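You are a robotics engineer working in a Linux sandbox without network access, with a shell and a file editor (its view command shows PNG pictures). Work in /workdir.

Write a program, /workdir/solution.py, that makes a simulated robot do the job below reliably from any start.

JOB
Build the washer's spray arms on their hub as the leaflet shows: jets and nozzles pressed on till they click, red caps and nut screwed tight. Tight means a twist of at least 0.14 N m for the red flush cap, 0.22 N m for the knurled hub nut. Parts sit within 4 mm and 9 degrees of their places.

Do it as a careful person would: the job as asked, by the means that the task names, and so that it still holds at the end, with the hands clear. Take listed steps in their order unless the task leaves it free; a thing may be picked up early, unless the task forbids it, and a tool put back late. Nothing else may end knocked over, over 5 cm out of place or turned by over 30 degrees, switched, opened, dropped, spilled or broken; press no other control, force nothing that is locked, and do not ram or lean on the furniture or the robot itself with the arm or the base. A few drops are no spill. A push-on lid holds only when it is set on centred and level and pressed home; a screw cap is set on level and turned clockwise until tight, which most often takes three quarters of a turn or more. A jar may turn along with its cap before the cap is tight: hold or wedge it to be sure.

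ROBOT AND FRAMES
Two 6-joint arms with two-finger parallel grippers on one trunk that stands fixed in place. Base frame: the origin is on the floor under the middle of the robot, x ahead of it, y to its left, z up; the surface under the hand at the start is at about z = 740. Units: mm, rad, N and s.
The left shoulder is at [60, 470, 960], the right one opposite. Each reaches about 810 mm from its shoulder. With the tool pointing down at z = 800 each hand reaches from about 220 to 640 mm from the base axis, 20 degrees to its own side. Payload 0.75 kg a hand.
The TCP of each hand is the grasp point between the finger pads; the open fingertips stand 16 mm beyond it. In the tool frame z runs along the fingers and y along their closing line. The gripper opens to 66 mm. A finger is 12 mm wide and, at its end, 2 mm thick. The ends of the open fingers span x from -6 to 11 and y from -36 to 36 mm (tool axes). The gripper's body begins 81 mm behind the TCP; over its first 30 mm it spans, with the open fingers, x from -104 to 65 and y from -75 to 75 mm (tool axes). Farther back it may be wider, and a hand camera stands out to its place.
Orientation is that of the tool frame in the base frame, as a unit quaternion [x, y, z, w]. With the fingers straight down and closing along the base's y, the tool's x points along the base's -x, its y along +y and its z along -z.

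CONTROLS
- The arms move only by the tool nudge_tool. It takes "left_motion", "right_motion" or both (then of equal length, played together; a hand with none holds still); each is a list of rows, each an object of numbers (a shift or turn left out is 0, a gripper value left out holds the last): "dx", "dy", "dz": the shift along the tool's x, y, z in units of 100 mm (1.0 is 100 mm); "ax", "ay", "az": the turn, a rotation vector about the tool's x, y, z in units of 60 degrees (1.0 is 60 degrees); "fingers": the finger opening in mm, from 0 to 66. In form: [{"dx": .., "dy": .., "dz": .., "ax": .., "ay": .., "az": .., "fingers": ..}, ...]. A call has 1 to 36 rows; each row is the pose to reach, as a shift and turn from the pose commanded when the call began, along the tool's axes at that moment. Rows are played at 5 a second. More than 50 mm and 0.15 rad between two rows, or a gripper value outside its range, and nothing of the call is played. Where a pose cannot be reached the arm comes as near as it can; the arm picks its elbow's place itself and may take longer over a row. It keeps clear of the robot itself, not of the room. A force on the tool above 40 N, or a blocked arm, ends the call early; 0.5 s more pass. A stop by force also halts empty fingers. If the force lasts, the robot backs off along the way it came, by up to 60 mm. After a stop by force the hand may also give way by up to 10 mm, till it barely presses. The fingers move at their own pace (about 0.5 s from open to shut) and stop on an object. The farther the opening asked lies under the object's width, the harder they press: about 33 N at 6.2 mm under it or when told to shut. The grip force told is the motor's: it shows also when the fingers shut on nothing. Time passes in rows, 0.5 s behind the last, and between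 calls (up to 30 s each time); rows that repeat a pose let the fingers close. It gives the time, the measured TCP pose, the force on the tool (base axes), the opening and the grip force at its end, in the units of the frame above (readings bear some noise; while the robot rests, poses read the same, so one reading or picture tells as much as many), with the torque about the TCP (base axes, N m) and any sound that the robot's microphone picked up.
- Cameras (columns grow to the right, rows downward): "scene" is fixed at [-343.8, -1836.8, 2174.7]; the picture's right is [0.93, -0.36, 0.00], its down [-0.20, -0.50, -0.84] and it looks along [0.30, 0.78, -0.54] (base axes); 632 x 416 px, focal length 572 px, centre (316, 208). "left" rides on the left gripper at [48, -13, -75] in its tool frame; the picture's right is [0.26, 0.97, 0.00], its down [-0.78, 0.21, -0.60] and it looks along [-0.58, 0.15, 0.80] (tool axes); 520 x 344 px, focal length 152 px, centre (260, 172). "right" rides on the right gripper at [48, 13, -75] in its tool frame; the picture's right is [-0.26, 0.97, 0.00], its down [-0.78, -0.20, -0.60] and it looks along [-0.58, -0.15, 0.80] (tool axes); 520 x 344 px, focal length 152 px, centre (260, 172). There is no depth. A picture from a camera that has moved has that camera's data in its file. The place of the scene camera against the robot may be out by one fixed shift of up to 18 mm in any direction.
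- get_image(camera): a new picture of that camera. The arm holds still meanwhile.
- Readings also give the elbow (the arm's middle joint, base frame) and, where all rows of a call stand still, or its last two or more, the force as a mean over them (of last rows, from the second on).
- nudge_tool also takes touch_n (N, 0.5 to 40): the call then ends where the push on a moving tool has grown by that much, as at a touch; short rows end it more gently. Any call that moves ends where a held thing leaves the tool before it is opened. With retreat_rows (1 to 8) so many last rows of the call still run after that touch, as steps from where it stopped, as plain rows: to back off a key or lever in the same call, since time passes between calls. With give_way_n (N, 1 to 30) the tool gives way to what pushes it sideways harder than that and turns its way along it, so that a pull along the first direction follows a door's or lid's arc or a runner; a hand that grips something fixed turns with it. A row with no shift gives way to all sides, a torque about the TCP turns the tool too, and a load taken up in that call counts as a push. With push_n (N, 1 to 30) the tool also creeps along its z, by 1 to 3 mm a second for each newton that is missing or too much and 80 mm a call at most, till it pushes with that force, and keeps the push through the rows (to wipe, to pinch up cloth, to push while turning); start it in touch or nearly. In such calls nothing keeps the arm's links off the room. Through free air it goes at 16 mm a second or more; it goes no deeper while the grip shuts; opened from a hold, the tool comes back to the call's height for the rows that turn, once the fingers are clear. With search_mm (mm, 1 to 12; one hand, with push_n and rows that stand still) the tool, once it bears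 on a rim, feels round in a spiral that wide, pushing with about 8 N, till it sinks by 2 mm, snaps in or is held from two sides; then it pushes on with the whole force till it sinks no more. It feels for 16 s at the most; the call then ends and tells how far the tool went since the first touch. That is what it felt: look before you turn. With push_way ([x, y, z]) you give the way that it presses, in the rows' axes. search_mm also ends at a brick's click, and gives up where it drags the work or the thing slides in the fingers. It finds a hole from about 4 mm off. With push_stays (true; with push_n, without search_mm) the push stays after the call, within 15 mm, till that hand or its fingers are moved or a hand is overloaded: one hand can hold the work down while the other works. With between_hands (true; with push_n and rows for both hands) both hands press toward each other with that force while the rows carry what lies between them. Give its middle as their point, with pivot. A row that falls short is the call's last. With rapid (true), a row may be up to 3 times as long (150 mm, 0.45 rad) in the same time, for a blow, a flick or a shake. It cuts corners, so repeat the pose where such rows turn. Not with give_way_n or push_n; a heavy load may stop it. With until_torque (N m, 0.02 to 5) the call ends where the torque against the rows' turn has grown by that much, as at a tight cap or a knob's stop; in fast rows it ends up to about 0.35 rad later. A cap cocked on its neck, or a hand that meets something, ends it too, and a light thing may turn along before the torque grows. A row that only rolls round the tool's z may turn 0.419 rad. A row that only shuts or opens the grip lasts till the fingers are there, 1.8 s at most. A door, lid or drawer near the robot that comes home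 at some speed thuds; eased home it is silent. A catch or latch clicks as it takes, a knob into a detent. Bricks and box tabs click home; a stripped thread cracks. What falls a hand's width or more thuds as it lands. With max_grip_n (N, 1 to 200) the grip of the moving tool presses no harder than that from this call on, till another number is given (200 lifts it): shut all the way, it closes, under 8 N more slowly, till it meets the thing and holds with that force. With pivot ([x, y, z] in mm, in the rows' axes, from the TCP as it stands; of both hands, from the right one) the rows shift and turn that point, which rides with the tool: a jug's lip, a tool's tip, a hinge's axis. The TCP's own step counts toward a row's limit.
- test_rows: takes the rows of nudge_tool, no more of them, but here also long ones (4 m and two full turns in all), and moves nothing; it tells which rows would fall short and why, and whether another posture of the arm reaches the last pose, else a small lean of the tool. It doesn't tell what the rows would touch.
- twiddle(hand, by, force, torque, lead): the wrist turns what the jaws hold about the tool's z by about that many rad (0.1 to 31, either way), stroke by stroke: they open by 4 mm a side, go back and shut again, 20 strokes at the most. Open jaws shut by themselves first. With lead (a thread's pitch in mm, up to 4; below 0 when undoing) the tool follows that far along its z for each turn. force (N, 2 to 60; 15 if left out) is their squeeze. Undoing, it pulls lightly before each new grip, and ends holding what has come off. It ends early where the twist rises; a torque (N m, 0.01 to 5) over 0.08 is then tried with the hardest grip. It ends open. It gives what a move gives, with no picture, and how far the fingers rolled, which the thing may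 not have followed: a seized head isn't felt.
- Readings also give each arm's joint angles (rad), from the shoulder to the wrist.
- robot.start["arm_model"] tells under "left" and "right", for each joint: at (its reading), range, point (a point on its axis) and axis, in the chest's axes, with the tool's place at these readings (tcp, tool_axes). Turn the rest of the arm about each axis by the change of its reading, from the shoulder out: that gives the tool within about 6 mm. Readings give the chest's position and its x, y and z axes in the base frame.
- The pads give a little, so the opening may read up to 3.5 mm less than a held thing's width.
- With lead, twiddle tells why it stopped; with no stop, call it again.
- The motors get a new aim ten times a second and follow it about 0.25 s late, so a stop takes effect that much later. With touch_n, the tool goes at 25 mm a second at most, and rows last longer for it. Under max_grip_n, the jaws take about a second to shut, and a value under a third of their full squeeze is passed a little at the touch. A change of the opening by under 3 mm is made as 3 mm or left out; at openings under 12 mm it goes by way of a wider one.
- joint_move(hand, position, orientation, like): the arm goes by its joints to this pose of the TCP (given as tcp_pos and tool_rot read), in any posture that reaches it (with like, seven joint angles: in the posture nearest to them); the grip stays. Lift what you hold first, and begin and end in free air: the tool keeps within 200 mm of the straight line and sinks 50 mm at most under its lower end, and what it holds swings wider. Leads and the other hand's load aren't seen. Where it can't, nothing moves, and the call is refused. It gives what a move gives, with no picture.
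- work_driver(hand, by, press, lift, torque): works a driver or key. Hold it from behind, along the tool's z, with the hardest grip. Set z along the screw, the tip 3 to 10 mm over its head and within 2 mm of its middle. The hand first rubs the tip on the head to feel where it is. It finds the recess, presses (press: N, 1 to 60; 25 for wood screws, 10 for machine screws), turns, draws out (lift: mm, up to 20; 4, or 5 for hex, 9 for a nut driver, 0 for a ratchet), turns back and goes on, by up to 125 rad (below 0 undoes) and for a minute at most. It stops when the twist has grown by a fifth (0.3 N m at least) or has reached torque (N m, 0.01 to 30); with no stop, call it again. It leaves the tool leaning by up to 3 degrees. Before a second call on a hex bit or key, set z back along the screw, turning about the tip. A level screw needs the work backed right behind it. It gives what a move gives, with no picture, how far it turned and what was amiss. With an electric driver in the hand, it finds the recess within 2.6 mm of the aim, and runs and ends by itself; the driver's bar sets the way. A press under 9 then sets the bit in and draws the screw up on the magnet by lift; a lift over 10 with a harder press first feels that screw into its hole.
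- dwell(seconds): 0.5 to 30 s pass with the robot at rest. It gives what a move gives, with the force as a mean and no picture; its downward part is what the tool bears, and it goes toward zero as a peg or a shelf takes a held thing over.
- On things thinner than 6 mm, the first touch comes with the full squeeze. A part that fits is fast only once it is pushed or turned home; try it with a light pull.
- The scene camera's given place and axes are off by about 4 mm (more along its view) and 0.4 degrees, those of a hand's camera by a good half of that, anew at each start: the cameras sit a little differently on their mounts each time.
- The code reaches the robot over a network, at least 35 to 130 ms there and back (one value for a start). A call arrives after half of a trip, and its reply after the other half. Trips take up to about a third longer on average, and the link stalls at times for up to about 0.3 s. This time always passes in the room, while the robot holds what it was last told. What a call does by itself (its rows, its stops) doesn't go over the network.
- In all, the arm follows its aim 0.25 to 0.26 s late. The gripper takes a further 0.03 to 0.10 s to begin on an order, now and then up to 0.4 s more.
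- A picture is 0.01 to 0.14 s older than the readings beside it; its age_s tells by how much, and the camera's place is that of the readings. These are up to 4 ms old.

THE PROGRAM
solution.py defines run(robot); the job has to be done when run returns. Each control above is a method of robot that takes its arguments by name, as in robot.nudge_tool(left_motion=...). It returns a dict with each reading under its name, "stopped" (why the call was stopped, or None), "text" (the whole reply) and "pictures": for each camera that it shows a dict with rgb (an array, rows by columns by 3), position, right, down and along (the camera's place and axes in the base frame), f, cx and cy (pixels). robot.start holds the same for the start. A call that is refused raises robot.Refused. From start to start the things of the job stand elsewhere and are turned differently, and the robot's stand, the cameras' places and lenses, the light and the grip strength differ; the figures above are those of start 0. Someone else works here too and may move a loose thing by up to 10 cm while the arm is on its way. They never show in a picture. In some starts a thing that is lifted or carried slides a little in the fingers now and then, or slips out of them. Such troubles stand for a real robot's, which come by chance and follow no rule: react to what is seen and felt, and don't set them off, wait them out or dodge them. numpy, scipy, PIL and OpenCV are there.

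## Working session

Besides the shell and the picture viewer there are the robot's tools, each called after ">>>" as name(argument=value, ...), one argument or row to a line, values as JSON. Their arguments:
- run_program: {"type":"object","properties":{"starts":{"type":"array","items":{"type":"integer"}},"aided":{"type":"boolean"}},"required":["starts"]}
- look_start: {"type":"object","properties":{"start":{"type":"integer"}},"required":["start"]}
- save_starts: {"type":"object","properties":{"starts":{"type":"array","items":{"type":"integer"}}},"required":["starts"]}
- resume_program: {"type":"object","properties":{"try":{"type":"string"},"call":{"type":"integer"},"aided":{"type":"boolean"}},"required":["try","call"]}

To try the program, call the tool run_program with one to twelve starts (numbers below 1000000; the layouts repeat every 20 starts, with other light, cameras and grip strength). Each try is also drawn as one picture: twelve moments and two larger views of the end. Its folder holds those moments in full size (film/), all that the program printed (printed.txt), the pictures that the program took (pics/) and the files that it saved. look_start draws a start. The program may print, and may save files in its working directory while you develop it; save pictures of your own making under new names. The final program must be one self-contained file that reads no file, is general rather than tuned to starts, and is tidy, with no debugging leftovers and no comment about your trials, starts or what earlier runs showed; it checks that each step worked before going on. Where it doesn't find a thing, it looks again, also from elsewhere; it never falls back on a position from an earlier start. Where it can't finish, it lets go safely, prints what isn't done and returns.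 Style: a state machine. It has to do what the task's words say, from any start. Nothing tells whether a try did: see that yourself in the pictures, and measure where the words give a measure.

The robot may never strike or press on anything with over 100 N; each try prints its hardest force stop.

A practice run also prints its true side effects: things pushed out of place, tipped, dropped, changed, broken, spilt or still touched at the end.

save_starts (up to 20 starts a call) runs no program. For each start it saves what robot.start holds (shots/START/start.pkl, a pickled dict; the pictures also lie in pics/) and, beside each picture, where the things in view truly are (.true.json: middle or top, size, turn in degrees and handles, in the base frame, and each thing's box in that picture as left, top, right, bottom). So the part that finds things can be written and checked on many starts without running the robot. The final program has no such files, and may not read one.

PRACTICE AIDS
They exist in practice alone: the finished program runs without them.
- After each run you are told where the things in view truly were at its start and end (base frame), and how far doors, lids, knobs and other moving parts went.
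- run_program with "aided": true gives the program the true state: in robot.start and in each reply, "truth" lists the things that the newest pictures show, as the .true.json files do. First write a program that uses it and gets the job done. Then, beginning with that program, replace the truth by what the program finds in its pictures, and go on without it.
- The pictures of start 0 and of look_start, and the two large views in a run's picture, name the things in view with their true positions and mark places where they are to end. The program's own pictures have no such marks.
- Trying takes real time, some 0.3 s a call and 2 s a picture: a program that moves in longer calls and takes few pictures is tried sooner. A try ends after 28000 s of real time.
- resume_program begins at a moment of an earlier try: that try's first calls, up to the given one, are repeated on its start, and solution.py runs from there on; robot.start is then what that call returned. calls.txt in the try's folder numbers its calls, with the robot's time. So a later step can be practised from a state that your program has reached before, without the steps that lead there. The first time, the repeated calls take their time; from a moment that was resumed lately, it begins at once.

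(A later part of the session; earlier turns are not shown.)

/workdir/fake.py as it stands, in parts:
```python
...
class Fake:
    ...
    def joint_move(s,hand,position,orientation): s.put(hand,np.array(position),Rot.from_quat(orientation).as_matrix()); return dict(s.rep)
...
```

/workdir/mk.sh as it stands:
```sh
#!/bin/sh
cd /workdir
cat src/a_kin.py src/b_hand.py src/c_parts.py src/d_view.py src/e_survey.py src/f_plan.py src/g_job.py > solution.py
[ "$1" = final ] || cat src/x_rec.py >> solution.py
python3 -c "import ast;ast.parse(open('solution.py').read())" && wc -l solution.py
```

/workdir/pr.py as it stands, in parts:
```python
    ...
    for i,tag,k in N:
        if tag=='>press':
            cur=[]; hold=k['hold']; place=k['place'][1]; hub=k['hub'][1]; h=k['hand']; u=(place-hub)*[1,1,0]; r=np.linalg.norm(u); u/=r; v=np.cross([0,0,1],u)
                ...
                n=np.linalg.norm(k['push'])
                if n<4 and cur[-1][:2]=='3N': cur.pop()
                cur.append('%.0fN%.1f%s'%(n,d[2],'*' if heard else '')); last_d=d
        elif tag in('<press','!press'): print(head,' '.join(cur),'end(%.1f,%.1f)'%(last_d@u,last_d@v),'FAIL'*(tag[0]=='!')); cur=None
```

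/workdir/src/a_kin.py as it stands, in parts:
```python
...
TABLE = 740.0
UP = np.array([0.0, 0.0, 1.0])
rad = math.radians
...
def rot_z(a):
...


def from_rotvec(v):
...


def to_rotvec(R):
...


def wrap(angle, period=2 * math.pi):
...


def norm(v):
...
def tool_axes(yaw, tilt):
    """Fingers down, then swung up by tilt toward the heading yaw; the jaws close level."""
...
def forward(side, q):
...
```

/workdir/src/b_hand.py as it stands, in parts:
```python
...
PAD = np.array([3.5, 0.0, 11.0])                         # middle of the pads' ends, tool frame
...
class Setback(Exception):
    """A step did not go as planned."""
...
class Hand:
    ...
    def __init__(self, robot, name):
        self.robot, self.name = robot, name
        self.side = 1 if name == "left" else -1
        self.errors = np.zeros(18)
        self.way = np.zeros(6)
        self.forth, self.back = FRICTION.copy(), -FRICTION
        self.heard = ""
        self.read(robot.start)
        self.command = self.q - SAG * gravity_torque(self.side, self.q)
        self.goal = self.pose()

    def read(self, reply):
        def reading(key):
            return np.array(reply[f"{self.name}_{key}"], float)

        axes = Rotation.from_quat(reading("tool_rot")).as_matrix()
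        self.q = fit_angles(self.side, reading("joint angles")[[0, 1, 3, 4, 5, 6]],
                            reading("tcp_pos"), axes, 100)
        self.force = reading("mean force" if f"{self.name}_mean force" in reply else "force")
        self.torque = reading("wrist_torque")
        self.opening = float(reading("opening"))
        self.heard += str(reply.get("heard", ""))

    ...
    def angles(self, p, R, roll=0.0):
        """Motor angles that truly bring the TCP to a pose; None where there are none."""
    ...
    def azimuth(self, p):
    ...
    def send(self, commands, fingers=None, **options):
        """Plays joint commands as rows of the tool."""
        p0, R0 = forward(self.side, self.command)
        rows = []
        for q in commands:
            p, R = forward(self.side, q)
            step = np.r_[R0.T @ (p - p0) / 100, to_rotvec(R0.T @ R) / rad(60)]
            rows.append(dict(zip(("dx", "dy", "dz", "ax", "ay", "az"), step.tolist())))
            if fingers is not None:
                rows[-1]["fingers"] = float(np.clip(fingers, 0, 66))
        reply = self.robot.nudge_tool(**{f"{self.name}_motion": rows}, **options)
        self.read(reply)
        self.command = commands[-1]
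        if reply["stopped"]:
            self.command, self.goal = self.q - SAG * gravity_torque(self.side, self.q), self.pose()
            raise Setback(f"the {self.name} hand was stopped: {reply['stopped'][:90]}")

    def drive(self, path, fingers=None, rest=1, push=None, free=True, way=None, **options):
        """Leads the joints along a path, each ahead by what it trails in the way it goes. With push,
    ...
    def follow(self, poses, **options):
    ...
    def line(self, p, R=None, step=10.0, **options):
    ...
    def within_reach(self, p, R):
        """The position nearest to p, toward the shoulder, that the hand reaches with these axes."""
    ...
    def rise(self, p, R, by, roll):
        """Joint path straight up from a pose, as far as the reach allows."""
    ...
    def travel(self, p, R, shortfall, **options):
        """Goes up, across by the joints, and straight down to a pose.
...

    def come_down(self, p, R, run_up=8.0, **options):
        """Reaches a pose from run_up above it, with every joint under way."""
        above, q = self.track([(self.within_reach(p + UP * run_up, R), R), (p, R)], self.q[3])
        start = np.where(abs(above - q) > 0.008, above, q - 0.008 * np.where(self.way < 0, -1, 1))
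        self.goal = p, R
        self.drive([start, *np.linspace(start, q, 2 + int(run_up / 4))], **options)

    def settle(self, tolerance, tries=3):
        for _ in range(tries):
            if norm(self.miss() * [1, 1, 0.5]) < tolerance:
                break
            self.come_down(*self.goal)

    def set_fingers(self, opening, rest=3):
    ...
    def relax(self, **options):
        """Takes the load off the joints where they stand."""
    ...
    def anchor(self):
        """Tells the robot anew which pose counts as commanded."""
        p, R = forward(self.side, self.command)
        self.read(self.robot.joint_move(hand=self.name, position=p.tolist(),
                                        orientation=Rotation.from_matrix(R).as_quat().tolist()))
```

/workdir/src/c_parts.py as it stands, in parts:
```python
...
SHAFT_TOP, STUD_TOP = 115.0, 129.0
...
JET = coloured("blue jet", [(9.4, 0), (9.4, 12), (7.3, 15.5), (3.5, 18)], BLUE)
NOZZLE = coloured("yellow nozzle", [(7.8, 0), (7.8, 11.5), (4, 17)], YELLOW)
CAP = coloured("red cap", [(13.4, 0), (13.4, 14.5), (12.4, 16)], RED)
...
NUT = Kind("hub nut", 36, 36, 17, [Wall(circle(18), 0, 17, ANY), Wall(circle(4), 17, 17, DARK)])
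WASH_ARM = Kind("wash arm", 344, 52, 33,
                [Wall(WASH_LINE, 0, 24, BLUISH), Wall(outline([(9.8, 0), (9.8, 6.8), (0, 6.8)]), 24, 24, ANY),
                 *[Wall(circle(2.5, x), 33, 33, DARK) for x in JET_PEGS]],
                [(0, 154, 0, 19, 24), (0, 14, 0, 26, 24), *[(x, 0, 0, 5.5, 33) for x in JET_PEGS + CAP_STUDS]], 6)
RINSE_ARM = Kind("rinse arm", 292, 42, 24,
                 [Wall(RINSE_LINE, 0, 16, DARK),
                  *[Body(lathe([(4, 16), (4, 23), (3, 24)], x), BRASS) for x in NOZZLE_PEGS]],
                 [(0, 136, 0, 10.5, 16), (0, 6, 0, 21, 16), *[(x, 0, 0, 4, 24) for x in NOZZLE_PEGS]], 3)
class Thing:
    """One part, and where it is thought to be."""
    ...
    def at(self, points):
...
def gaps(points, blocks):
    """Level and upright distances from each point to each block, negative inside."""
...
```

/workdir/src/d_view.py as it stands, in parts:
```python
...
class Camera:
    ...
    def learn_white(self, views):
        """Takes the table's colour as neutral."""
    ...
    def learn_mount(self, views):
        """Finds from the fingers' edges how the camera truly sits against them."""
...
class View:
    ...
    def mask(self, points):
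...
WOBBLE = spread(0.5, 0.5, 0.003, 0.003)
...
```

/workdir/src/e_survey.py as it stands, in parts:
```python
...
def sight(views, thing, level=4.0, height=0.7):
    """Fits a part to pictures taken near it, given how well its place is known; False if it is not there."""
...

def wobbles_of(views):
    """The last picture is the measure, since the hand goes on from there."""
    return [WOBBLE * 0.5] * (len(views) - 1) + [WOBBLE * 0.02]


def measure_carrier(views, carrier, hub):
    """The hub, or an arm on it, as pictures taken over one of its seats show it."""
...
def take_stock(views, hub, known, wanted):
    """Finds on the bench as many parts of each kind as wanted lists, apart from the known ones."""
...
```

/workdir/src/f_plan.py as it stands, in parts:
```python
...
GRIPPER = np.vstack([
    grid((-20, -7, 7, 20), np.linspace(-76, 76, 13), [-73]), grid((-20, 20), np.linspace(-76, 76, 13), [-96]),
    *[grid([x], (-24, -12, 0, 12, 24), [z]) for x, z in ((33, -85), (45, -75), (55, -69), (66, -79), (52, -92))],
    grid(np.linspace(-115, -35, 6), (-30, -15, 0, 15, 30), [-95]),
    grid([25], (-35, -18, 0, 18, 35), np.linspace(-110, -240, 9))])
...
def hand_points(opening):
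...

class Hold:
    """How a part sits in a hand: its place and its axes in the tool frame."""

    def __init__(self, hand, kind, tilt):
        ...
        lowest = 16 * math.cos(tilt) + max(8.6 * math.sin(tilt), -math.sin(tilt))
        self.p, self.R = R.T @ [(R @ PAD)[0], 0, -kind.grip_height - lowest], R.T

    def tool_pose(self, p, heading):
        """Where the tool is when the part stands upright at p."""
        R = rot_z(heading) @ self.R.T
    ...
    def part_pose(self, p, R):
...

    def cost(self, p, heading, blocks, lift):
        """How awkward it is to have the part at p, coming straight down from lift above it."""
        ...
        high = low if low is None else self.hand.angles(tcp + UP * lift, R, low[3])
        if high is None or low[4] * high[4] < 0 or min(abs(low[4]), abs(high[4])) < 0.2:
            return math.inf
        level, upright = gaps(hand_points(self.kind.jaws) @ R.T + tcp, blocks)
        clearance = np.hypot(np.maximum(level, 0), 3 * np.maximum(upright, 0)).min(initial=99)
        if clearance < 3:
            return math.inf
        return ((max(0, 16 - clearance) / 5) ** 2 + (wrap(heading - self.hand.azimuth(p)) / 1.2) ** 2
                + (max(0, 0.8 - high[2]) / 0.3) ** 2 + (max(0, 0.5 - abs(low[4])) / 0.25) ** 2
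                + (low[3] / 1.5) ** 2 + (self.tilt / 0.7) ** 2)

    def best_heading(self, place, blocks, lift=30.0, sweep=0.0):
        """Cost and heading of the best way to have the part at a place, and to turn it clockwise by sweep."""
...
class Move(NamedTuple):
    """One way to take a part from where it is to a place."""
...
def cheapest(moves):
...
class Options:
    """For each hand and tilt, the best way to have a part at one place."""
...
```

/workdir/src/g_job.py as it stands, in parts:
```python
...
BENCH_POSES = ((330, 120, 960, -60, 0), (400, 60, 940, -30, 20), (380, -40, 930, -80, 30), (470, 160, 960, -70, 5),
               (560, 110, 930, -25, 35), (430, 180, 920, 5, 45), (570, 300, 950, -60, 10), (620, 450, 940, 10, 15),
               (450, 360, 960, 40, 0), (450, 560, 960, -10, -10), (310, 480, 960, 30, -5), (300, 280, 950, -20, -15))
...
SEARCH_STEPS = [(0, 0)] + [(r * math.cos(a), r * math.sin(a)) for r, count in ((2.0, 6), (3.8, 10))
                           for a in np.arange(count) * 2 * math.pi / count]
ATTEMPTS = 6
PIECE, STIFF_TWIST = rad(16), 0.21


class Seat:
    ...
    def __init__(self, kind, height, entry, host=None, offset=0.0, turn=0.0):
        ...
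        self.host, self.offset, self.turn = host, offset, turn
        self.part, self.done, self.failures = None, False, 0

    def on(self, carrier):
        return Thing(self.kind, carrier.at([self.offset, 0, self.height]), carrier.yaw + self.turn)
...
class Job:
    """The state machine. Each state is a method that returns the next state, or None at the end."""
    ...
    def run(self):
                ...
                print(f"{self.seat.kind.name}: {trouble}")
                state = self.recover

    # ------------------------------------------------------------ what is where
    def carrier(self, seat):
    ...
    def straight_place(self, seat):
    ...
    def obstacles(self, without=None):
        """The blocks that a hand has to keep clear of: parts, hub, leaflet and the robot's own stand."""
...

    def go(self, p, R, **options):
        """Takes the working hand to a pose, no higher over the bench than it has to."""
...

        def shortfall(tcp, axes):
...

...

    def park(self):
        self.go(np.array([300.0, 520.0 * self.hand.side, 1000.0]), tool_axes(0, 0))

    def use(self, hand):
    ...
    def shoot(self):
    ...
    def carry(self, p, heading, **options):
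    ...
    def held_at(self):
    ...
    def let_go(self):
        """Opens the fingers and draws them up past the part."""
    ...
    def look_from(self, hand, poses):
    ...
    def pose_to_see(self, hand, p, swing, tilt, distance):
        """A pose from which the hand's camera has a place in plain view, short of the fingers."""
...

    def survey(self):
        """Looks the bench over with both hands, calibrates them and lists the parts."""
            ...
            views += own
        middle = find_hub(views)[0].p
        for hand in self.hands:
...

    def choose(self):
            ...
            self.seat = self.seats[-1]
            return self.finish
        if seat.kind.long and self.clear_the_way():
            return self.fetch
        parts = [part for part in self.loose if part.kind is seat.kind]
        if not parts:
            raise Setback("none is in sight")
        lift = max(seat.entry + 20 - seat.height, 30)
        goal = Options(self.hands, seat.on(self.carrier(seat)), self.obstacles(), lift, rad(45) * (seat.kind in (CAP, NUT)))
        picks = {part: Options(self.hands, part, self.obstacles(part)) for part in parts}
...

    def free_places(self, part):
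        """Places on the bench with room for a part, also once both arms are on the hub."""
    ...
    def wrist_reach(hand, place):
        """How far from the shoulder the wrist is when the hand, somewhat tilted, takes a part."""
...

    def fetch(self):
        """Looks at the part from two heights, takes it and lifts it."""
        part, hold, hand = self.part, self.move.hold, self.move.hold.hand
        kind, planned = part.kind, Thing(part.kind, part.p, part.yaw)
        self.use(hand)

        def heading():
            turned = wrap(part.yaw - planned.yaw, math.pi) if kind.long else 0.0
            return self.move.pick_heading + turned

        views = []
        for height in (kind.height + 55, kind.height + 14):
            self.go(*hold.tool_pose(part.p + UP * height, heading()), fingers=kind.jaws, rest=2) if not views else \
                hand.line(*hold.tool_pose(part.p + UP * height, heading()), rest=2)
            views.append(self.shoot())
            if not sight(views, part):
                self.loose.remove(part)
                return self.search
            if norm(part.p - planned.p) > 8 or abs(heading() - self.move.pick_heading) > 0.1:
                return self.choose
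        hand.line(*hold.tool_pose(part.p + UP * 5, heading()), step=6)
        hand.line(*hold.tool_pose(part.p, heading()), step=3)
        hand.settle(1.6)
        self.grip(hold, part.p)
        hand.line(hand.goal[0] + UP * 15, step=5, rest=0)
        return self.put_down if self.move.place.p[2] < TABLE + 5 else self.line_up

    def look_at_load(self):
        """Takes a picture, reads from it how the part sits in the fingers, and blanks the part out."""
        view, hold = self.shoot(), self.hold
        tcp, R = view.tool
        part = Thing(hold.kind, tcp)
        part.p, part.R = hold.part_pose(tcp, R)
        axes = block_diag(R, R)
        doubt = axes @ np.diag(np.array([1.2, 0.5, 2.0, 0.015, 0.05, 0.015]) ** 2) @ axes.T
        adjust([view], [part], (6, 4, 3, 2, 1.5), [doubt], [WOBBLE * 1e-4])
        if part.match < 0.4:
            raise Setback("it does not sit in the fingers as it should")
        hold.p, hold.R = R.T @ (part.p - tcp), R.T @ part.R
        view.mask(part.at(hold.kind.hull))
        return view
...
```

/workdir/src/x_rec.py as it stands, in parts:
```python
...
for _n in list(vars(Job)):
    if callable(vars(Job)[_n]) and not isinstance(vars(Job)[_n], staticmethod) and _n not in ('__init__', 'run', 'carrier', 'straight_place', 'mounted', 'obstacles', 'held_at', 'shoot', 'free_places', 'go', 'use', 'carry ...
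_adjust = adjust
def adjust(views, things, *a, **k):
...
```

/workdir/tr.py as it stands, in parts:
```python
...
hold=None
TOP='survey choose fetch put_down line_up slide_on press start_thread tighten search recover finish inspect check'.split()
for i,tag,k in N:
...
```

View /workdir/v/pv.png

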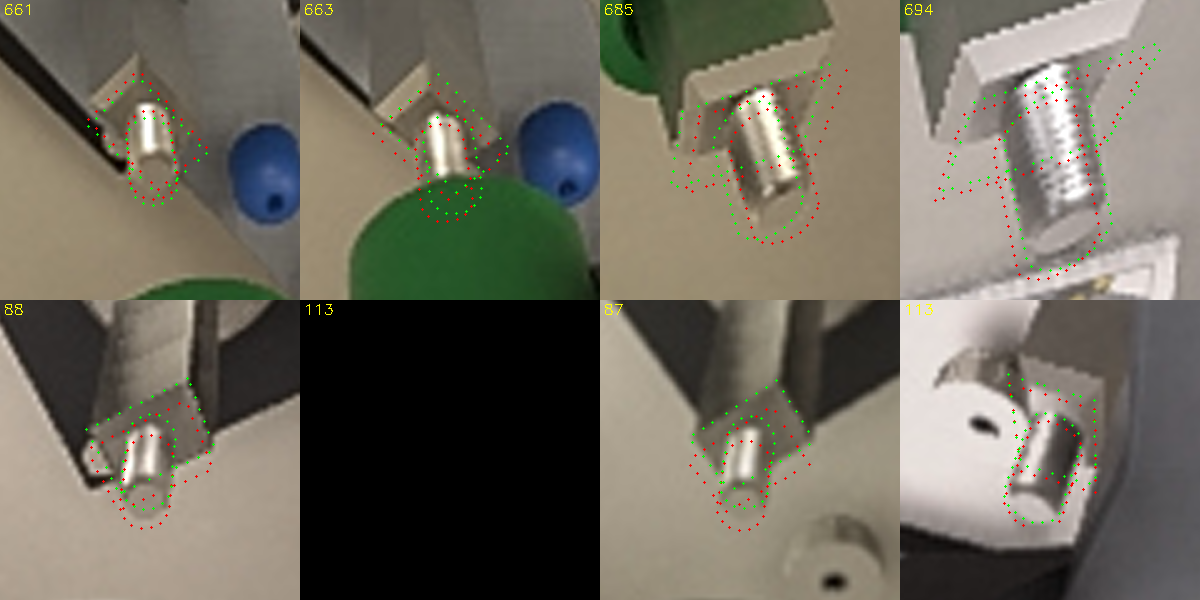

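```bash
cd /workdir; cp src/g_job.py old/g_job_028.py; python3 - <<'E'
def sub(f,a,b):
    s=open(f).read(); assert s.count(a)==1,(f,a,s.count(a)); open(f,'w').write(s.replace(a,b))
B='src/b_hand.py'
sub(B,'''        self.heard = ""
        self.read(robot.start)''','''        self.heard, self.adrift = "", True
        self.read(robot.start)''')
sub(B,'''        self.opening = float(reading("opening"))
''','''        self.opening, self.squeeze = float(reading("opening")), float(reading("finger_force"))
''')
sub(B,'''self.q), self.pose()
            raise''','''self.q), self.pose()
            self.adrift = True
            raise''')
sub(B,'''        """Tells the robot anew which pose counts as commanded."""
        p, R = forward(self.side, self.command)
        self.read(self.robot.joint_move(hand=self.name, position=p.tolist(),
                                        orientation=Rotation.from_matrix(R).as_quat().tolist()))''',
'''        """Tells the robot, in free air, which pose counts as commanded, if a stop has left that in doubt."""
        if self.adrift:
            p, R = forward(self.side, self.command)
            self.read(self.robot.joint_move(hand=self.name, position=p.tolist(),
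                                            orientation=Rotation.from_matrix(R).as_quat().tolist()))
            self.adrift = False''')
sub(B,'''            if norm(self.miss() * [1, 1, 0.5]) < tolerance:
                break
''','''            if norm(self.miss() * [1, 1, 0.5]) < tolerance or self.blocked():
                break
''')
sub(B,'''    def come_down(''','''    def blocked(self):
        return self.miss()[2] > 3.5 and self.force[2] > 8

    def come_down(''')
F='src/f_plan.py'
sub(F,'''        self.p, self.R = R.T @ [(R @ PAD)[0], 0, -kind.grip_height - lowest], R.T
''','''        self.p, self.R = R.T @ [(R @ PAD)[0], 0, -kind.grip_height - lowest], R.T
        self.room = clearance((GRIPPER - self.p) @ self.R, Thing(kind, np.zeros(3)).blocks())
        self.seen = True
''')
sub(F,'''class Hold:''','''def clearance(points, blocks):
    """How far points stay from blocks, room overhead counting threefold."""
    level, upright = gaps(points, blocks)
    return np.hypot(np.maximum(level, 0), 3 * np.maximum(upright, 0)).min(initial=99)


class Hold:''')
sub(F,'''    def cost(self, p, heading, blocks, lift):''','''    def sound(self):
        """Whether the part is still held as it was meant to be."""
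        tips = (np.array([(8.6, 0, 16), (-1, 0, 16)]) - self.p) @ self.R
        turned = norm(to_rotvec(tool_axes(0, self.tilt) @ self.R))
        return self.seen and turned < 0.17 and 1 < tips[:, 2].min() < self.kind.grip_height + 6

    def cost(self, p, heading, blocks, lift):''')
sub(F,'''        if high is None or low[4] * high[4] < 0 or min(abs(low[4]), abs(high[4])) < 0.2:
            return math.inf
        level, upright = gaps(hand_points(self.kind.jaws) @ R.T + tcp, blocks)
        clearance = np.hypot(np.maximum(level, 0), 3 * np.maximum(upright, 0)).min(initial=99)
        if clearance < 3:
            return math.inf
        return ((max(0, 16 - clearance) / 5) ** 2 + (wrap(heading - self.hand.azimuth(p)) / 1.2) ** 2
                + (max(0, 0.8 - high[2]) / 0.3) ** 2 +''','''        if high is None or high[2] < 0.52 or low[4] * high[4] < 0 or min(abs(low[4]), abs(high[4])) < 0.2:
            return math.inf
        room = min(self.room, clearance(hand_points(self.kind.jaws) @ R.T + tcp, blocks))
        if room < 3:
            return math.inf
        return ((max(0, 16 - room) / 5) ** 2 + (wrap(heading - self.hand.azimuth(p)) / 1.2) ** 2
                + (max(0, 0.9 - high[2]) / 0.25) ** 2 +''')
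G='src/g_job.py'
s=open(G).read()
head=s[:s.index('    def fetch(self):')]
open(G,'w').write(head+'''    def fetch(self):
        """Looks at the part from two heights, takes it and lifts it."""
        part, hold, hand = self.part, self.move.hold, self.move.hold.hand
        kind, planned = part.kind, Thing(part.kind, part.p, part.yaw)
        self.use(hand)

        def pose(height):
            turned = wrap(part.yaw - planned.yaw, math.pi) if kind.long else 0.0
            return hold.tool_pose(part.p + UP * height, self.move.pick_heading + turned)

        self.go(*pose(kind.height + 55), fingers=kind.jaws, rest=2)
        views = [self.shoot()]
        if not sight(views, part):
            return self.search
        if norm(part.p - planned.p) > 8 or abs(wrap(part.yaw - planned.yaw)) > 0.1:
            return self.choose
        hand.line(*pose(kind.height + 14), rest=2)
        views.append(self.shoot())
        if not sight(views, part):
            return self.search
        hand.line(*pose(5), step=6)
        hand.line(*pose(0), step=3)
        hand.settle(1.6)
        self.grip(hold, part.p)
        hand.line(hand.goal[0] + UP * 15, step=5, rest=0)
        return self.put_down if self.move.place.p[2] < TABLE + 5 else self.line_up

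    def grip(self, hold, p):
        """Shuts the fingers on a part that stands at p."""
        hand, kind = hold.hand, hold.kind
        hand.set_fingers(0, 4)
        if not kind.width - 4 < hand.opening < kind.width + 1.5:
            raise Setback(f"the fingers shut to {hand.opening:.0f} mm")
        tcp, R = hand.pose()
        hold.p = R.T @ (p - tcp) * [1, 0, 1]
        self.hold, hand.heard = hold, ""
        hand.relax(rest=0)

    def holds_on(self):
        return self.hold is not None and self.hand.opening > self.hold.kind.width - 6

    def look_at_load(self):
        """Takes a picture, reads from it how the part sits in the fingers, and blanks the part out."""
        if not self.holds_on():
            raise Setback("it has left the fingers")
        view, hold = self.shoot(), self.hold
        tcp, R = view.tool
        part = Thing(hold.kind, tcp)
        part.p, part.R = hold.part_pose(tcp, R)
        axes = block_diag(R, R)
        doubt = axes @ np.diag(np.array([1.2, 0.5, 2.0, 0.015, 0.05, 0.015]) ** 2) @ axes.T
        adjust([view], [part], (6, 4, 3, 2, 1.5), [doubt], [WOBBLE * 1e-4])
        hold.seen = part.match > 0.55
        if hold.seen:
            hold.p, hold.R = R.T @ (part.p - tcp), R.T @ part.R
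        view.mask(part.at(hold.kind.hull))
        return view

    def set_aside(self):
        """Finds room on the bench for the part in the hand."""
        hold, blocks = self.hold, self.obstacles(self.part)
        places = sorted(self.free_places(self.part), key=lambda place: self.wrist_reach(hold.hand, place) - 3 * place.match)
        self.move = cheapest(Move(cost, hold, heading, place, heading)
                             for place in places[:30] for cost, heading in [hold.best_heading(place, blocks)])
        if self.move.cost == math.inf:
            raise Setback("there is no room to put it down")
        return self.put_down

    def put_down(self):
        place, heading = self.move.place, self.move.place_heading
        self.go(*self.hold.tool_pose(place.p + UP * 25, heading), rest=2)
        self.look_at_load()
        self.carry(place.p + UP * 5, heading, step=6)
        self.carry(place.p - UP * 1.5, heading, step=2, free=False)
        self.part.p, self.part.R = np.r_[self.held_at()[:2], TABLE], rot_z(heading)
        self.let_go()
        return self.choose

    def line_up(self):
        """Looks at the seat from two heights and centres the part over it."""
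        seat, hand, heading = self.seat, self.hand, self.move.place_heading
        local = carrier = self.carrier(seat)
        top = (seat.entry if seat.host else STUD_TOP) - seat.height
        aside = rot_z(heading) @ [0, 55 * hand.side, 0] if seat.kind.long else np.zeros(3)
        views = []
        for offset in (aside + UP * (top + (28 if seat.kind.long else 42)), UP * (top + 14)):
            p, R = self.hold.tool_pose(seat.on(local).p + offset, heading)
            if views:
                hand.line(hand.within_reach(p, R), R, rest=2)
            else:
                self.go(p, R, rest=2)
            views.append(self.look_at_load())
            if not self.hold.sound():
                seat.failures += 1
                return self.set_aside
            local = measure_carrier(views, carrier, self.hub)
        if seat.host:
            carrier.R = local.R
        self.place = seat.on(local)
        self.carry(self.place.p + seat.bias + UP * (seat.entry - seat.height + 4), heading, step=5)
        hand.settle(1.3)
        if hand.blocked():
            raise Setback("it meets something above its seat")
        return self.set_on if seat.host else self.slide_on

    def slide_on(self):
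        """Leads a part down the shaft or the stud, feeling round if it lands on the rim."""
        seat, hand, heading = self.seat, self.hand, self.move.place_heading
        mouth, bottom = self.place.p + UP * (seat.entry - seat.height), self.place.p[2] + PROUD.get(seat.kind, 0)
        depth = min(11.0, mouth[2] - bottom)
        for step in SEARCH_STEPS:
            p, R = self.hold.tool_pose(mouth + [*step, -depth], heading)
            if any(step):
                hand.come_down(p, R, depth + 6, rest=2, free=False)
            else:
                hand.line(p, R, step=3, rest=2, free=False)
            if self.held_at()[2] < mouth[2] - 0.57 * depth:
                break
        else:
            raise Setback("it does not go on")
        axis, before = self.held_at()[:2], math.inf
        while bottom + 2 < self.held_at()[2] < before - 1.5:
            before = self.held_at()[2]
            self.carry(np.r_[axis, max(before - 14, bottom - 1.5)], heading, step=3.5, free=False)
        self.install()
        self.let_go()
        return self.tighten if seat.kind is NUT else self.check

    def install(self):
        place = self.seat.on(self.carrier(self.seat))
        self.part.p, self.part.R, self.seat.part = place.p, place.R, self.part
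        self.loose.remove(self.part)

    def on_peg(self, proud, tip):
        """The tool's pose with the held part proud of its seat, when the arm has tipped under it by tip."""
        place, arm = self.place, self.seat.host.kind
        about = np.cross(UP, place.p - self.hub.p)
        about /= norm(about)
        pivot = np.r_[self.hub.p[:2], place.p[2] - arm.blocks[0, 4] / 2]
        p = pivot + from_rotvec(about * tip) @ (place.p + self.seat.bias + UP * proud - pivot) + UP * 18 * tip
        for share in (1, 0.7, 0.4, 0):
            R = from_rotvec(about * tip * share) @ self.hold.tool_pose(p, self.move.place_heading)[1]
            q = self.hand.angles(p - R @ self.hold.p, R, self.hand.q[3])
            if q is not None and q[2] > 0.5:
                break
        return p - R @ self.hold.p, R

    def bear_down(self, newtons):
        """Pushes the held part onto the tipped arm. Gives how far it then is from sitting home."""
        hand, tip = self.hand, PLAY[self.seat.host.kind]
        home = self.on_peg(0, tip)[0]
        outward = (self.place.p - self.hub.p) * [1, 1, 0] / abs(self.seat.offset)
        hand.follow([self.on_peg(max((hand.pose()[0] - home)[2] - 0.5, -5), tip)], push=-newtons * (UP + tip * outward),
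                    rest=2, free=False, way=[0, 1, 0, 0, 0, 0])
        return hand.pose()[0] - home

    def set_on(self):
        """Sets a part on its peg or stud, and goes on down till the arm has tipped as far as its play allows."""
        seat, hand = self.seat, self.hand
        proud, play = PROUD[seat.kind], PLAY[seat.host.kind]
        hand.follow([self.on_peg(height, 0) for height in np.arange(proud, seat.entry - seat.height + 2, 3)[::-1]]
                    + [self.on_peg(proud, tip) for tip in np.linspace(0, play, 5)[1:]] + [self.on_peg(proud - 1.5, play)],
                    rest=2, free=False)
        for _ in range(2):
            miss = self.bear_down(4)
        outward = (self.place.p - self.hub.p) * [1, 1, 0] / abs(seat.offset)
        if miss[2] > proud + 3.2 or abs(miss @ outward) > 3:
            seat.bias = np.clip(seat.bias - 0.5 * miss, -2, 2) * [1, 1, 0]
            raise Setback("it stands on the rim")
        if seat.kind is not CAP:
            return self.press
        self.level_arm()
        return self.tighten

    def clicked(self):
        return self.seat.kind in (JET, NOZZLE) and any(sound in self.hand.heard for sound in ("snap", "click"))

    def press(self):
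        """Presses a jet or a nozzle on, ever harder, till it clicks."""
        for newtons in (8, 12, 16, 19, 22):
            if not self.clicked():
                self.bear_down(newtons)
        if not self.clicked():
            raise Setback("it did not click")
        self.level_arm()
        return self.check

    def level_arm(self):
        """Leads an arm back, by the part held on it, to lie level and straight, and lets go."""
        seat, heading = self.seat, self.move.place_heading
        self.install()
        p, straight = self.place.p + UP * PROUD[CAP] * (seat.kind is CAP), seat.host.on(self.hub)
        self.carry(p, heading, step=3, free=False)
        across = straight.R[:, 1]
        self.carry(p + across * (across @ (self.straight_place(seat).p - p)), heading, step=3, free=False)
        self.swing_arm(seat)
        self.let_go()

    def swing_arm(self, seat):
        """Notes that the arm under a seat has followed the part held on it."""
        arm, lever = seat.host.part, (self.held_at() - self.hub.p) * np.sign(seat.offset)
        arm.R = rot_z(math.atan2(lever[1], lever[0]))
        for other in self.seats:
            if other.part and other.host is seat.host:
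                other.part.p = other.on(arm).p

    def plan_strokes(self, seat, sweeps):
        """The hold, first heading and sweep that suit a seated part best."""
        place, blocks = seat.on(self.carrier(seat)), self.obstacles(seat.part)
        plans = []
        for sweep in sweeps:
            for (hand, tilt), (cost, heading) in Options(self.hands, place, blocks, 30, sweep).ways.items():
                plans.append((cost + 6 / (sweep + 0.1) + (hand is not self.hand), Hold(hand, place.kind, tilt), heading, sweep))
        cost, *plan = min(plans, key=lambda plan: plan[0])
        if cost == math.inf:
            raise Setback("no hand can take hold of it")
        return plan

    def straddle(self, part, hold, heading):
        """Brings the open fingers round a part of the assembly."""
        self.use(hold.hand)
        self.go(*hold.tool_pose(part.p + UP * 30, heading), fingers=part.kind.jaws, rest=2)
        if not sight([self.shoot()], part, 5, 1.0):
            raise Setback("it is not on its seat")
        self.hand.line(*hold.tool_pose(part.p, heading), step=5)

    def stroke(self, heading, sweep, stiff):
        """Turns the held part clockwise in short pieces till it resists. Gives the twist after each piece."""
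        hand, middle, twists = self.hand, self.held_at(), []
        while len(twists) < round(sweep / PIECE):
            headings = heading - PIECE * (len(twists) + np.array([1, 2, 3]) / 3)
            hand.follow([self.hold.tool_pose(middle, h) for h in headings], rest=0, free=False)
            twists.append(hand.torque[2])
            if twists[-1] > stiff or abs(hand.miss() @ rot_z(headings[-1])[:, 0]) > 4:
                break
        return twists

    def tighten(self):
        """Turns a cap or the nut stroke by stroke till the fingers slip on it again and again."""
        seat, part = self.seat, self.seat.part
        plan, first, sweep = self.plan_strokes(seat, (8 * PIECE, 6 * PIECE, 3 * PIECE))
        hand, floor, twists = plan.hand, seat.on(self.carrier(seat)).p[2], []

        def height():
            return floor + max(PROUD[part.kind] - PITCH[part.kind] * seat.turned / (2 * math.pi), 0)

        part.p[2] = height()
        self.straddle(part, plan, first)
        while seat.turned < 2 * math.pi * (PROUD[part.kind] / PITCH[part.kind] + 3 + seat.failures):
            part.p[2] = height()
            if not sight([self.shoot()], part, 2, 0.5):
                raise Setback("it is not seen between the fingers")
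            hand.goal = plan.tool_pose(part.p, first)
            hand.settle(1.8, 2)
            self.grip(Hold(hand, part.kind, plan.tilt), part.p)
            stiff = 0.11 + 0.005 * hand.squeeze
            latest = self.stroke(first, sweep, stiff)
            twists += latest
            seat.turned += len(latest) * PIECE
            part.p = self.held_at()
            if seat.host:
                self.swing_arm(seat)
            if len(twists) >= 3 and min(twists[-3:]) > stiff:
                self.let_go()
                return self.check
            self.hold = None
            hand.relax(rest=0)
            hand.set_fingers(part.kind.jaws, 2)
            back = np.linspace(first - len(latest) * PIECE, first, 2 * len(latest) + 1)[1:]
            hand.follow([plan.tool_pose(part.p, heading) for heading in back])
        raise Setback("it does not get tight")

    def check(self):
        """Looks whether the part sits on its seat."""
        seat = self.seat
        place = seat.on(self.carrier(seat))
        seen = Thing(seat.kind, place.p, place.yaw)
        if not sight([self.shoot()], seen, 4 if seat.host else 1.5, 3) or seen.p[2] > place.p[2] + 3.5:
            raise Setback("it is not seen sitting home")
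        seat.part.p, seat.part.R = place.p, seen.R
        seat.done = True
        return self.choose

    def recover(self):
        """Backs away from a setback, and goes on with the part in the hand or looks for it."""
        seat, hand = self.seat, self.hand
        seat.failures += 1
        hand.relax()
        if self.hold and not seat.part:
            self.part.p = np.r_[self.held_at()[:2], TABLE]
            if self.clicked():
                self.install()
        if seat.part or not self.holds_on():
            self.hold = None
            hand.set_fingers(self.part.kind.jaws if self.part else 66)
        self.back_off()
        if self.hub is None:
            return self.survey if seat.failures < ATTEMPTS else self.finish
        if self.hold:
            again = seat.failures % 3 and seat.failures < ATTEMPTS and self.move.place.p[2] > TABLE + 5
            return self.line_up if again else self.set_aside
        return self.search

    def look_around(self, p, distance, swings=(0, 50, -50)):
        turn = 17 * (self.seat.failures % 3 - 1)
        return self.look_from(self.hand, [self.pose_to_see(self.hand, p, swing + turn, 15, distance) for swing in swings])

    def search(self):
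        """Looks for a part: on its seat, then near where it was, then all over the bench."""
        seat, part = self.seat, self.part or Thing(self.seat.kind, self.hub.p)
        if seat.failures >= ATTEMPTS:
            return self.finish
        if part in self.loose:
            self.loose.remove(part)
        place = seat.on(self.carrier(seat))
        if part.kind is seat.kind and norm((part.p - place.p)[:2]) < 25:
            found = find_on_axis(self.look_around(place.p, 170, (0, 40)), place, seat.entry - seat.height + 8)
            if found:
                part.p, part.R = found.p, found.R
                return self.take_up(found.p[2] - place.p[2])
        seat.part = None
        found = take_stock(self.look_around(np.r_[part.p[:2], TABLE], 290), self.hub, self.loose, [part.kind])
        if not found:
            found = take_stock(self.view_bench(), self.hub, self.loose, [part.kind])
        if not found:
            raise Setback("it was not found again")
        self.loose += found
        return self.choose

    def take_up(self, proud):
        """Goes on with a part that was found on its seat, standing proud of it by so much."""
        seat = self.seat
        if seat.kind in PITCH and proud < PROUD[seat.kind] + 3.5:
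            seat.part = self.part
            return self.tighten
        if proud < 3.5 and (seat.part or not seat.host):
            seat.part, seat.done = self.part, True
        else:
            seat.part = None
            self.loose.append(self.part)
        return self.choose

    def finish(self):
        """Lets go, clears the work and says how far the job has got."""
        if self.hold:
            self.let_go()
        self.park()
        return None

    def report(self):
        missing = [seat.kind.name for seat in self.seats if not seat.done]
        print("Not done: " + ", ".join(missing) if missing else "The spray arms are built.")


def run(robot):
    Job(robot).run()
''')
sub(G,'PIECE, STIFF_TWIST = rad(16), 0.21\n','''PIECE = rad(16)                                             # of a turning stroke, between two readings of the twist
PROUD = {JET: 1.0, NOZZLE: 5.0, CAP: 2.5, NUT: 7.5}         # mm above its seat, before it is pressed or screwed
PITCH = {CAP: 0.85, NUT: 1.25}                              # mm a turn
PLAY = {WASH_ARM: 0.05, RINSE_ARM: 0.12}                    # rad by which an arm tips on the shaft
''')
sub(G,'''self.part, self.done, self.failures = None, False, 0
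''','''self.part, self.done, self.failures = None, False, 0
        self.bias, self.turned = np.zeros(3), 0.0
''')
sub(G,'''                state = self.recover
''','''                hopeless = state == self.finish or self.seat.failures > ATTEMPTS + 4
                state = None if hopeless else self.recover
        self.report()
''')
s=open(G).read()
a=s.index('    def go(self'); b=s.index('    def park(')
s=s[:a]+'''    def shortfall(self, tcp, R):
        """How much higher the working hand, with what it holds, has to be to pass a pose safely."""
        points = hand_points(66)[::3]
        if self.hold:
            points = np.vstack([points, self.hold.kind.underside @ self.hold.R.T + self.hold.p])
        points = points @ R.T + tcp
        level, upright = gaps(points, self.obstacles(self.part if self.hold else None))
        return max(0.0, TABLE + 35 - points[:, 2].min(), (22 - upright - 3 * np.maximum(level - 35, 0)).max())

    def go(self, p, R, **options):
        """Takes the working hand to a pose, no higher over the bench than it has to."""
        self.hand.travel(self.hand.within_reach(p, R), R, self.shortfall, **options)

    def back_off(self):
        """Draws the working hand straight up into free air."""
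        hand = self.hand
        path = hand.rise(*hand.goal, max(self.shortfall(*hand.goal), 15), hand.q[3])
        hand.goal = hand.pose(path[-1])
        hand.drive(path, free=False)
        hand.anchor()

'''+s[b:]
a=s.index('    def survey(self'); b=s.index('        middle = find_hub')
s=s[:a]+'''    def view_bench(self):
        """Pictures of the whole bench from both hands, turned a little further at each attempt."""
        turn = 12 * ((self.seat.failures + 1) % 3 - 1)
        return [view for hand in sorted(self.hands, key=lambda hand: hand is not self.hand) for view in self.look_from(
            hand, [(np.array([x, y * hand.side, z], float), tool_axes(rad(heading + turn) * hand.side, rad(tilt)))
                   for x, y, z, heading, tilt in BENCH_POSES])]

    def survey(self):
        """Looks the bench over with both hands, calibrates them and lists the parts."""
        for self.hand in self.hands:
            self.hand.anchor()
            self.park()
        views = self.view_bench()
        for camera in self.cameras.values():
            own = [view for view in views if view.camera is camera]
            camera.learn_white(own)
            camera.learn_mount(own[:6])
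'''+s[b:]
open(G,'w').write(s)
sub(G,'''            return self.finish
        if seat.kind.long and''','''            return self.finish
        if seat.failures >= ATTEMPTS:
            return self.finish
        self.part = None
        if seat.kind.long and''')
sub(G,''', lift, rad(45) * (seat.kind in (CAP, NUT)))''',''', lift)''')
sub('src/e_survey.py','''def wobbles_of(''','''def find_on_axis(views, place, span):
    """A part that sits at its place or up to span above it; None if there is none."""
    tries = [Thing(place.kind, place.p + UP * height, place.yaw) for height in np.arange(0, span, 4.0)]
    for thing in tries:
        sight(views, thing, 2.5, 2)
    best = max(tries, key=lambda thing: thing.match)
    return best if best.match > (0.75 if place.kind.colour else 0.55) else None


def wobbles_of(''')
sub('src/x_rec.py',"'go', 'use', 'carry')","'go', 'use', 'carry', 'shortfall', 'on_peg', 'holds_on', 'clicked', 'report')")
s=open('tr.py').read().replace("inspect check","inspect check set_on set_aside take_up square_up stand_up"); open('tr.py','w').write(s)
s=open('pr.py').read().replace("if tag=='>press':","if tag=='>set_on':").replace("tag in('<press','!press')","cur is not None and tag in('>level_arm','!press','!set_on')").replace("if n<4 and cur[-1][:2]=='3N'","if n<5 and cur[-1][:2]=='4N'"); open('pr.py','w').write(s)
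E
./mk.sh; cat tplan.py | head -40
```

```text
1703 solution.py
from dv import *
from fake import Fake
G=src('a_kin','b_hand','c_parts','d_view','e_survey','f_plan','g_job')
globals().update({k:G[k] for k in G if not k.startswith('__')})
K={k.name:k for k in (JET,NOZZLE,CAP,SPACER,RING,NUT,WASH_ARM,RINSE_ARM)}
for s in map(int,sys.argv[1:]):
    hub,parts=pickle.load(open(f'v/lay{s}.pkl','rb'))
    J=Job(Fake(G,s)); J.hub=Thing(HUB,[*hub,TABLE]); J.loose=[Thing(K[n],[*p,TABLE],y) for n,p,y in parts]
    out=[];t0=time.time();tm=0
    for i in range(60):
        t1=time.time()
        try: st=J.choose()
        except Setback as e: out.append('FAIL %s %s'%(J.seat.kind.name,e)); break
        tm=max(tm,time.time()-t1)
        if st==J.finish: break
        m=J.move; tag='%s:%s%d(%.0f)'%(J.part.kind.name.split()[0 if J.part.kind.long else 1][:3],m.hold.hand.name[0].upper(),round(np.degrees(m.hold.tilt)),m.cost)
        if m.place.p[2]<TABLE+5:
            J.part.p=m.place.p.copy(); J.part.R=m.place.R; tag='>'+tag
        else:
            J.install(); J.seat.done=True
            if J.seat.kind in(CAP,NUT):
                h,f,sw=J.plan_strokes(); tag+='[%s%d,%d]'%(h.hand.name[0].upper(),round(np.degrees(h.tilt)),round(np.degrees(sw)))
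        out.append(tag)
    print(s,hub.round(),'t %.0f max %.1f'%(time.time()-t0,tm),' '.join(out))
```

```bash
cd /workdir; python3 - <<'E'
def sub(f,a,b):
    s=open(f).read(); assert s.count(a)==1,(f,a,s.count(a)); open(f,'w').write(s.replace(a,b))
sub('src/g_job.py','''        seat, part = self.seat, self.part or Thing(self.seat.kind, self.hub.p)
''','''        seat = self.seat
        self.part = part = self.part or Thing(seat.kind, self.hub.p)
''')
sub('tplan.py','J.plan_strokes()','J.plan_strokes(J.seat,(8*PIECE,6*PIECE,3*PIECE))')
E
./mk.sh; (python3 tplan.py 0 1 2 3 4 > v/a.txt &  python3 tplan.py 5 6 7 8 9 > v/b.txt; wait); cat v/a.txt v/b.txt
```

```text
1704 solution.py
0 [471. 100.] t 6 max 1.1 rin:L24(5) was:L0(1) jet:L0(1) jet:L12(1) jet:L0(1) jet:L24(1) cap:L0(0)[L0,128] cap:L35(2)[R12,128] spa:R44(3) >rin:R12(10) rin:L0(1) noz:L24(2) noz:L24(2) noz:L12(1) noz:R35(3) noz:R24(2) noz:R24(2) rin:L0(2) nut:L24(2)[L0,128]
1 [420.  50.] t 7 max 0.7 rin:L24(6) >noz:L12(8) was:L0(1) jet:L0(1) jet:L12(2) jet:L0(1) jet:L24(3) cap:L0(0)[L0,128] cap:L35(2)[R0,128] spa:L0(0) >noz:L24(9) rin:R35(4) noz:L35(2) noz:R35(2) noz:R35(3) noz:R12(3) noz:L12(3) noz:L44(6) rin:R35(5) nut:L12(1)[L0,128]
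2 [471. -51.] t 10 max 0.9 rin:L35(6) >jet:R0(4) >noz:L44(7) >cap:L12(4) was:L35(3) jet:L24(1) jet:R24(2) jet:L12(1) >jet:L0(5) jet:R0(1) cap:L0(0)[L0,128] >cap:L0(4) cap:R0(0)[R0,128] spa:R35(2) >noz:R0(4) rin:R44(9) noz:R35(2) noz:R24(2) noz:R24(2) noz:R12(1) noz:R0(1) noz:R12(1) rin:L44(5) nut:R12(1)[R24,128]
3 [470.   0.] t 6 max 0.7 rin:L24(5) was:L24(2) jet:L12(1) >jet:L24(6) jet:R12(1) jet:L12(2) >jet:L24(13) jet:R12(1) cap:L0(0)[L0,128] cap:L50(5)[R0,128] spa:R24(1) rin:R35(5) noz:R44(3) noz:R35(3) noz:R24(2) noz:R12(1) noz:R12(1) noz:R0(1) rin:R50(6) nut:R35(4)[L35,96]
4 [470.   0.] t 6 max 0.6 rin:L24(5) >spa:R0(4) >nut:L0(4) was:L24(2) jet:L12(1) jet:R12(1) jet:L0(1) jet:L35(4) cap:L0(0)[L0,128] cap:L50(5)[R0,128] spa:R24(2) rin:R24(3) noz:R44(3) noz:L35(2) noz:R24(2) noz:R12(1) noz:R12(1) noz:R50(6) rin:R24(4) nut:R24(1)[L35,96]
5 [470. -50.] t 7 max 0.8 rin:R24(5) was:L35(3) jet:L24(1) jet:R12(1) jet:L12(1) >jet:L0(5) jet:R0(1) cap:L0(0)[L0,128] cap:R12(0)[R0,128] spa:R24(3) >noz:R50(9) rin:R44(7) noz:R35(2) noz:R24(2) noz:R24(2) noz:R0(1) noz:R12(1) noz:R0(1) rin:L35(5) nut:R12(1)[R24,128]
6 [520. -50.] t 8 max 0.9 rin:R24(5) >spa:L12(4) >nut:R0(4) >was:L0(7) was:R24(2) jet:L24(2) jet:R35(2) jet:L24(2) >jet:L0(5) jet:R12(1) cap:L12(0)[L24,128] >cap:L0(4) cap:R12(0)[R0,128] spa:R24(1) >rin:R35(8) rin:R24(3) noz:R44(4) noz:R35(3) noz:R35(2) noz:R12(2) noz:R24(2) noz:R24(8) rin:R35(4) nut:R35(2)[R24,96]
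7 [470. 100.] t 7 max 0.9 rin:L24(5) >spa:L24(5) was:L0(1) jet:L0(1) jet:L12(1) jet:L0(1) jet:L12(2) cap:L0(0)[L0,128] cap:L24(1)[R12,128] spa:L24(1) >noz:L35(7) >rin:R24(8) rin:L0(1) noz:L24(2) noz:L24(1) noz:L12(1) noz:L0(1) noz:R24(2) noz:R24(2) rin:L12(3) nut:R44(3)[L0,128]
8 [470. -50.] t 9 max 0.9 rin:R24(5) >noz:R0(4) >cap:L0(4) >was:L0(7) was:L35(2) jet:L24(1) jet:R12(1) jet:L12(1) >jet:L0(5) jet:R0(1) cap:L0(0)[L0,128] >cap:L0(5) cap:R0(0)[R0,128] spa:L50(7) >rin:R44(14) rin:R12(1) noz:R35(2) noz:R24(2) noz:R24(2) noz:R0(1) noz:R0(1) noz:R12(1) rin:R24(3) nut:R12(0)[R24,128]
9 [470.  -0.] t 6 max 0.5 rin:L24(5) >noz:R0(4) >noz:L0(4) was:L24(2) jet:L12(1) jet:R24(2) jet:L0(1) jet:R35(3) cap:L0(0)[L0,128] cap:L50(5)[R0,128] spa:R24(2) rin:R24(2) noz:R44(3) noz:R35(2) noz:R24(2) noz:L12(1) noz:R12(1) noz:R0(1) rin:L35(4) nut:R35(2)[L35,96]
```

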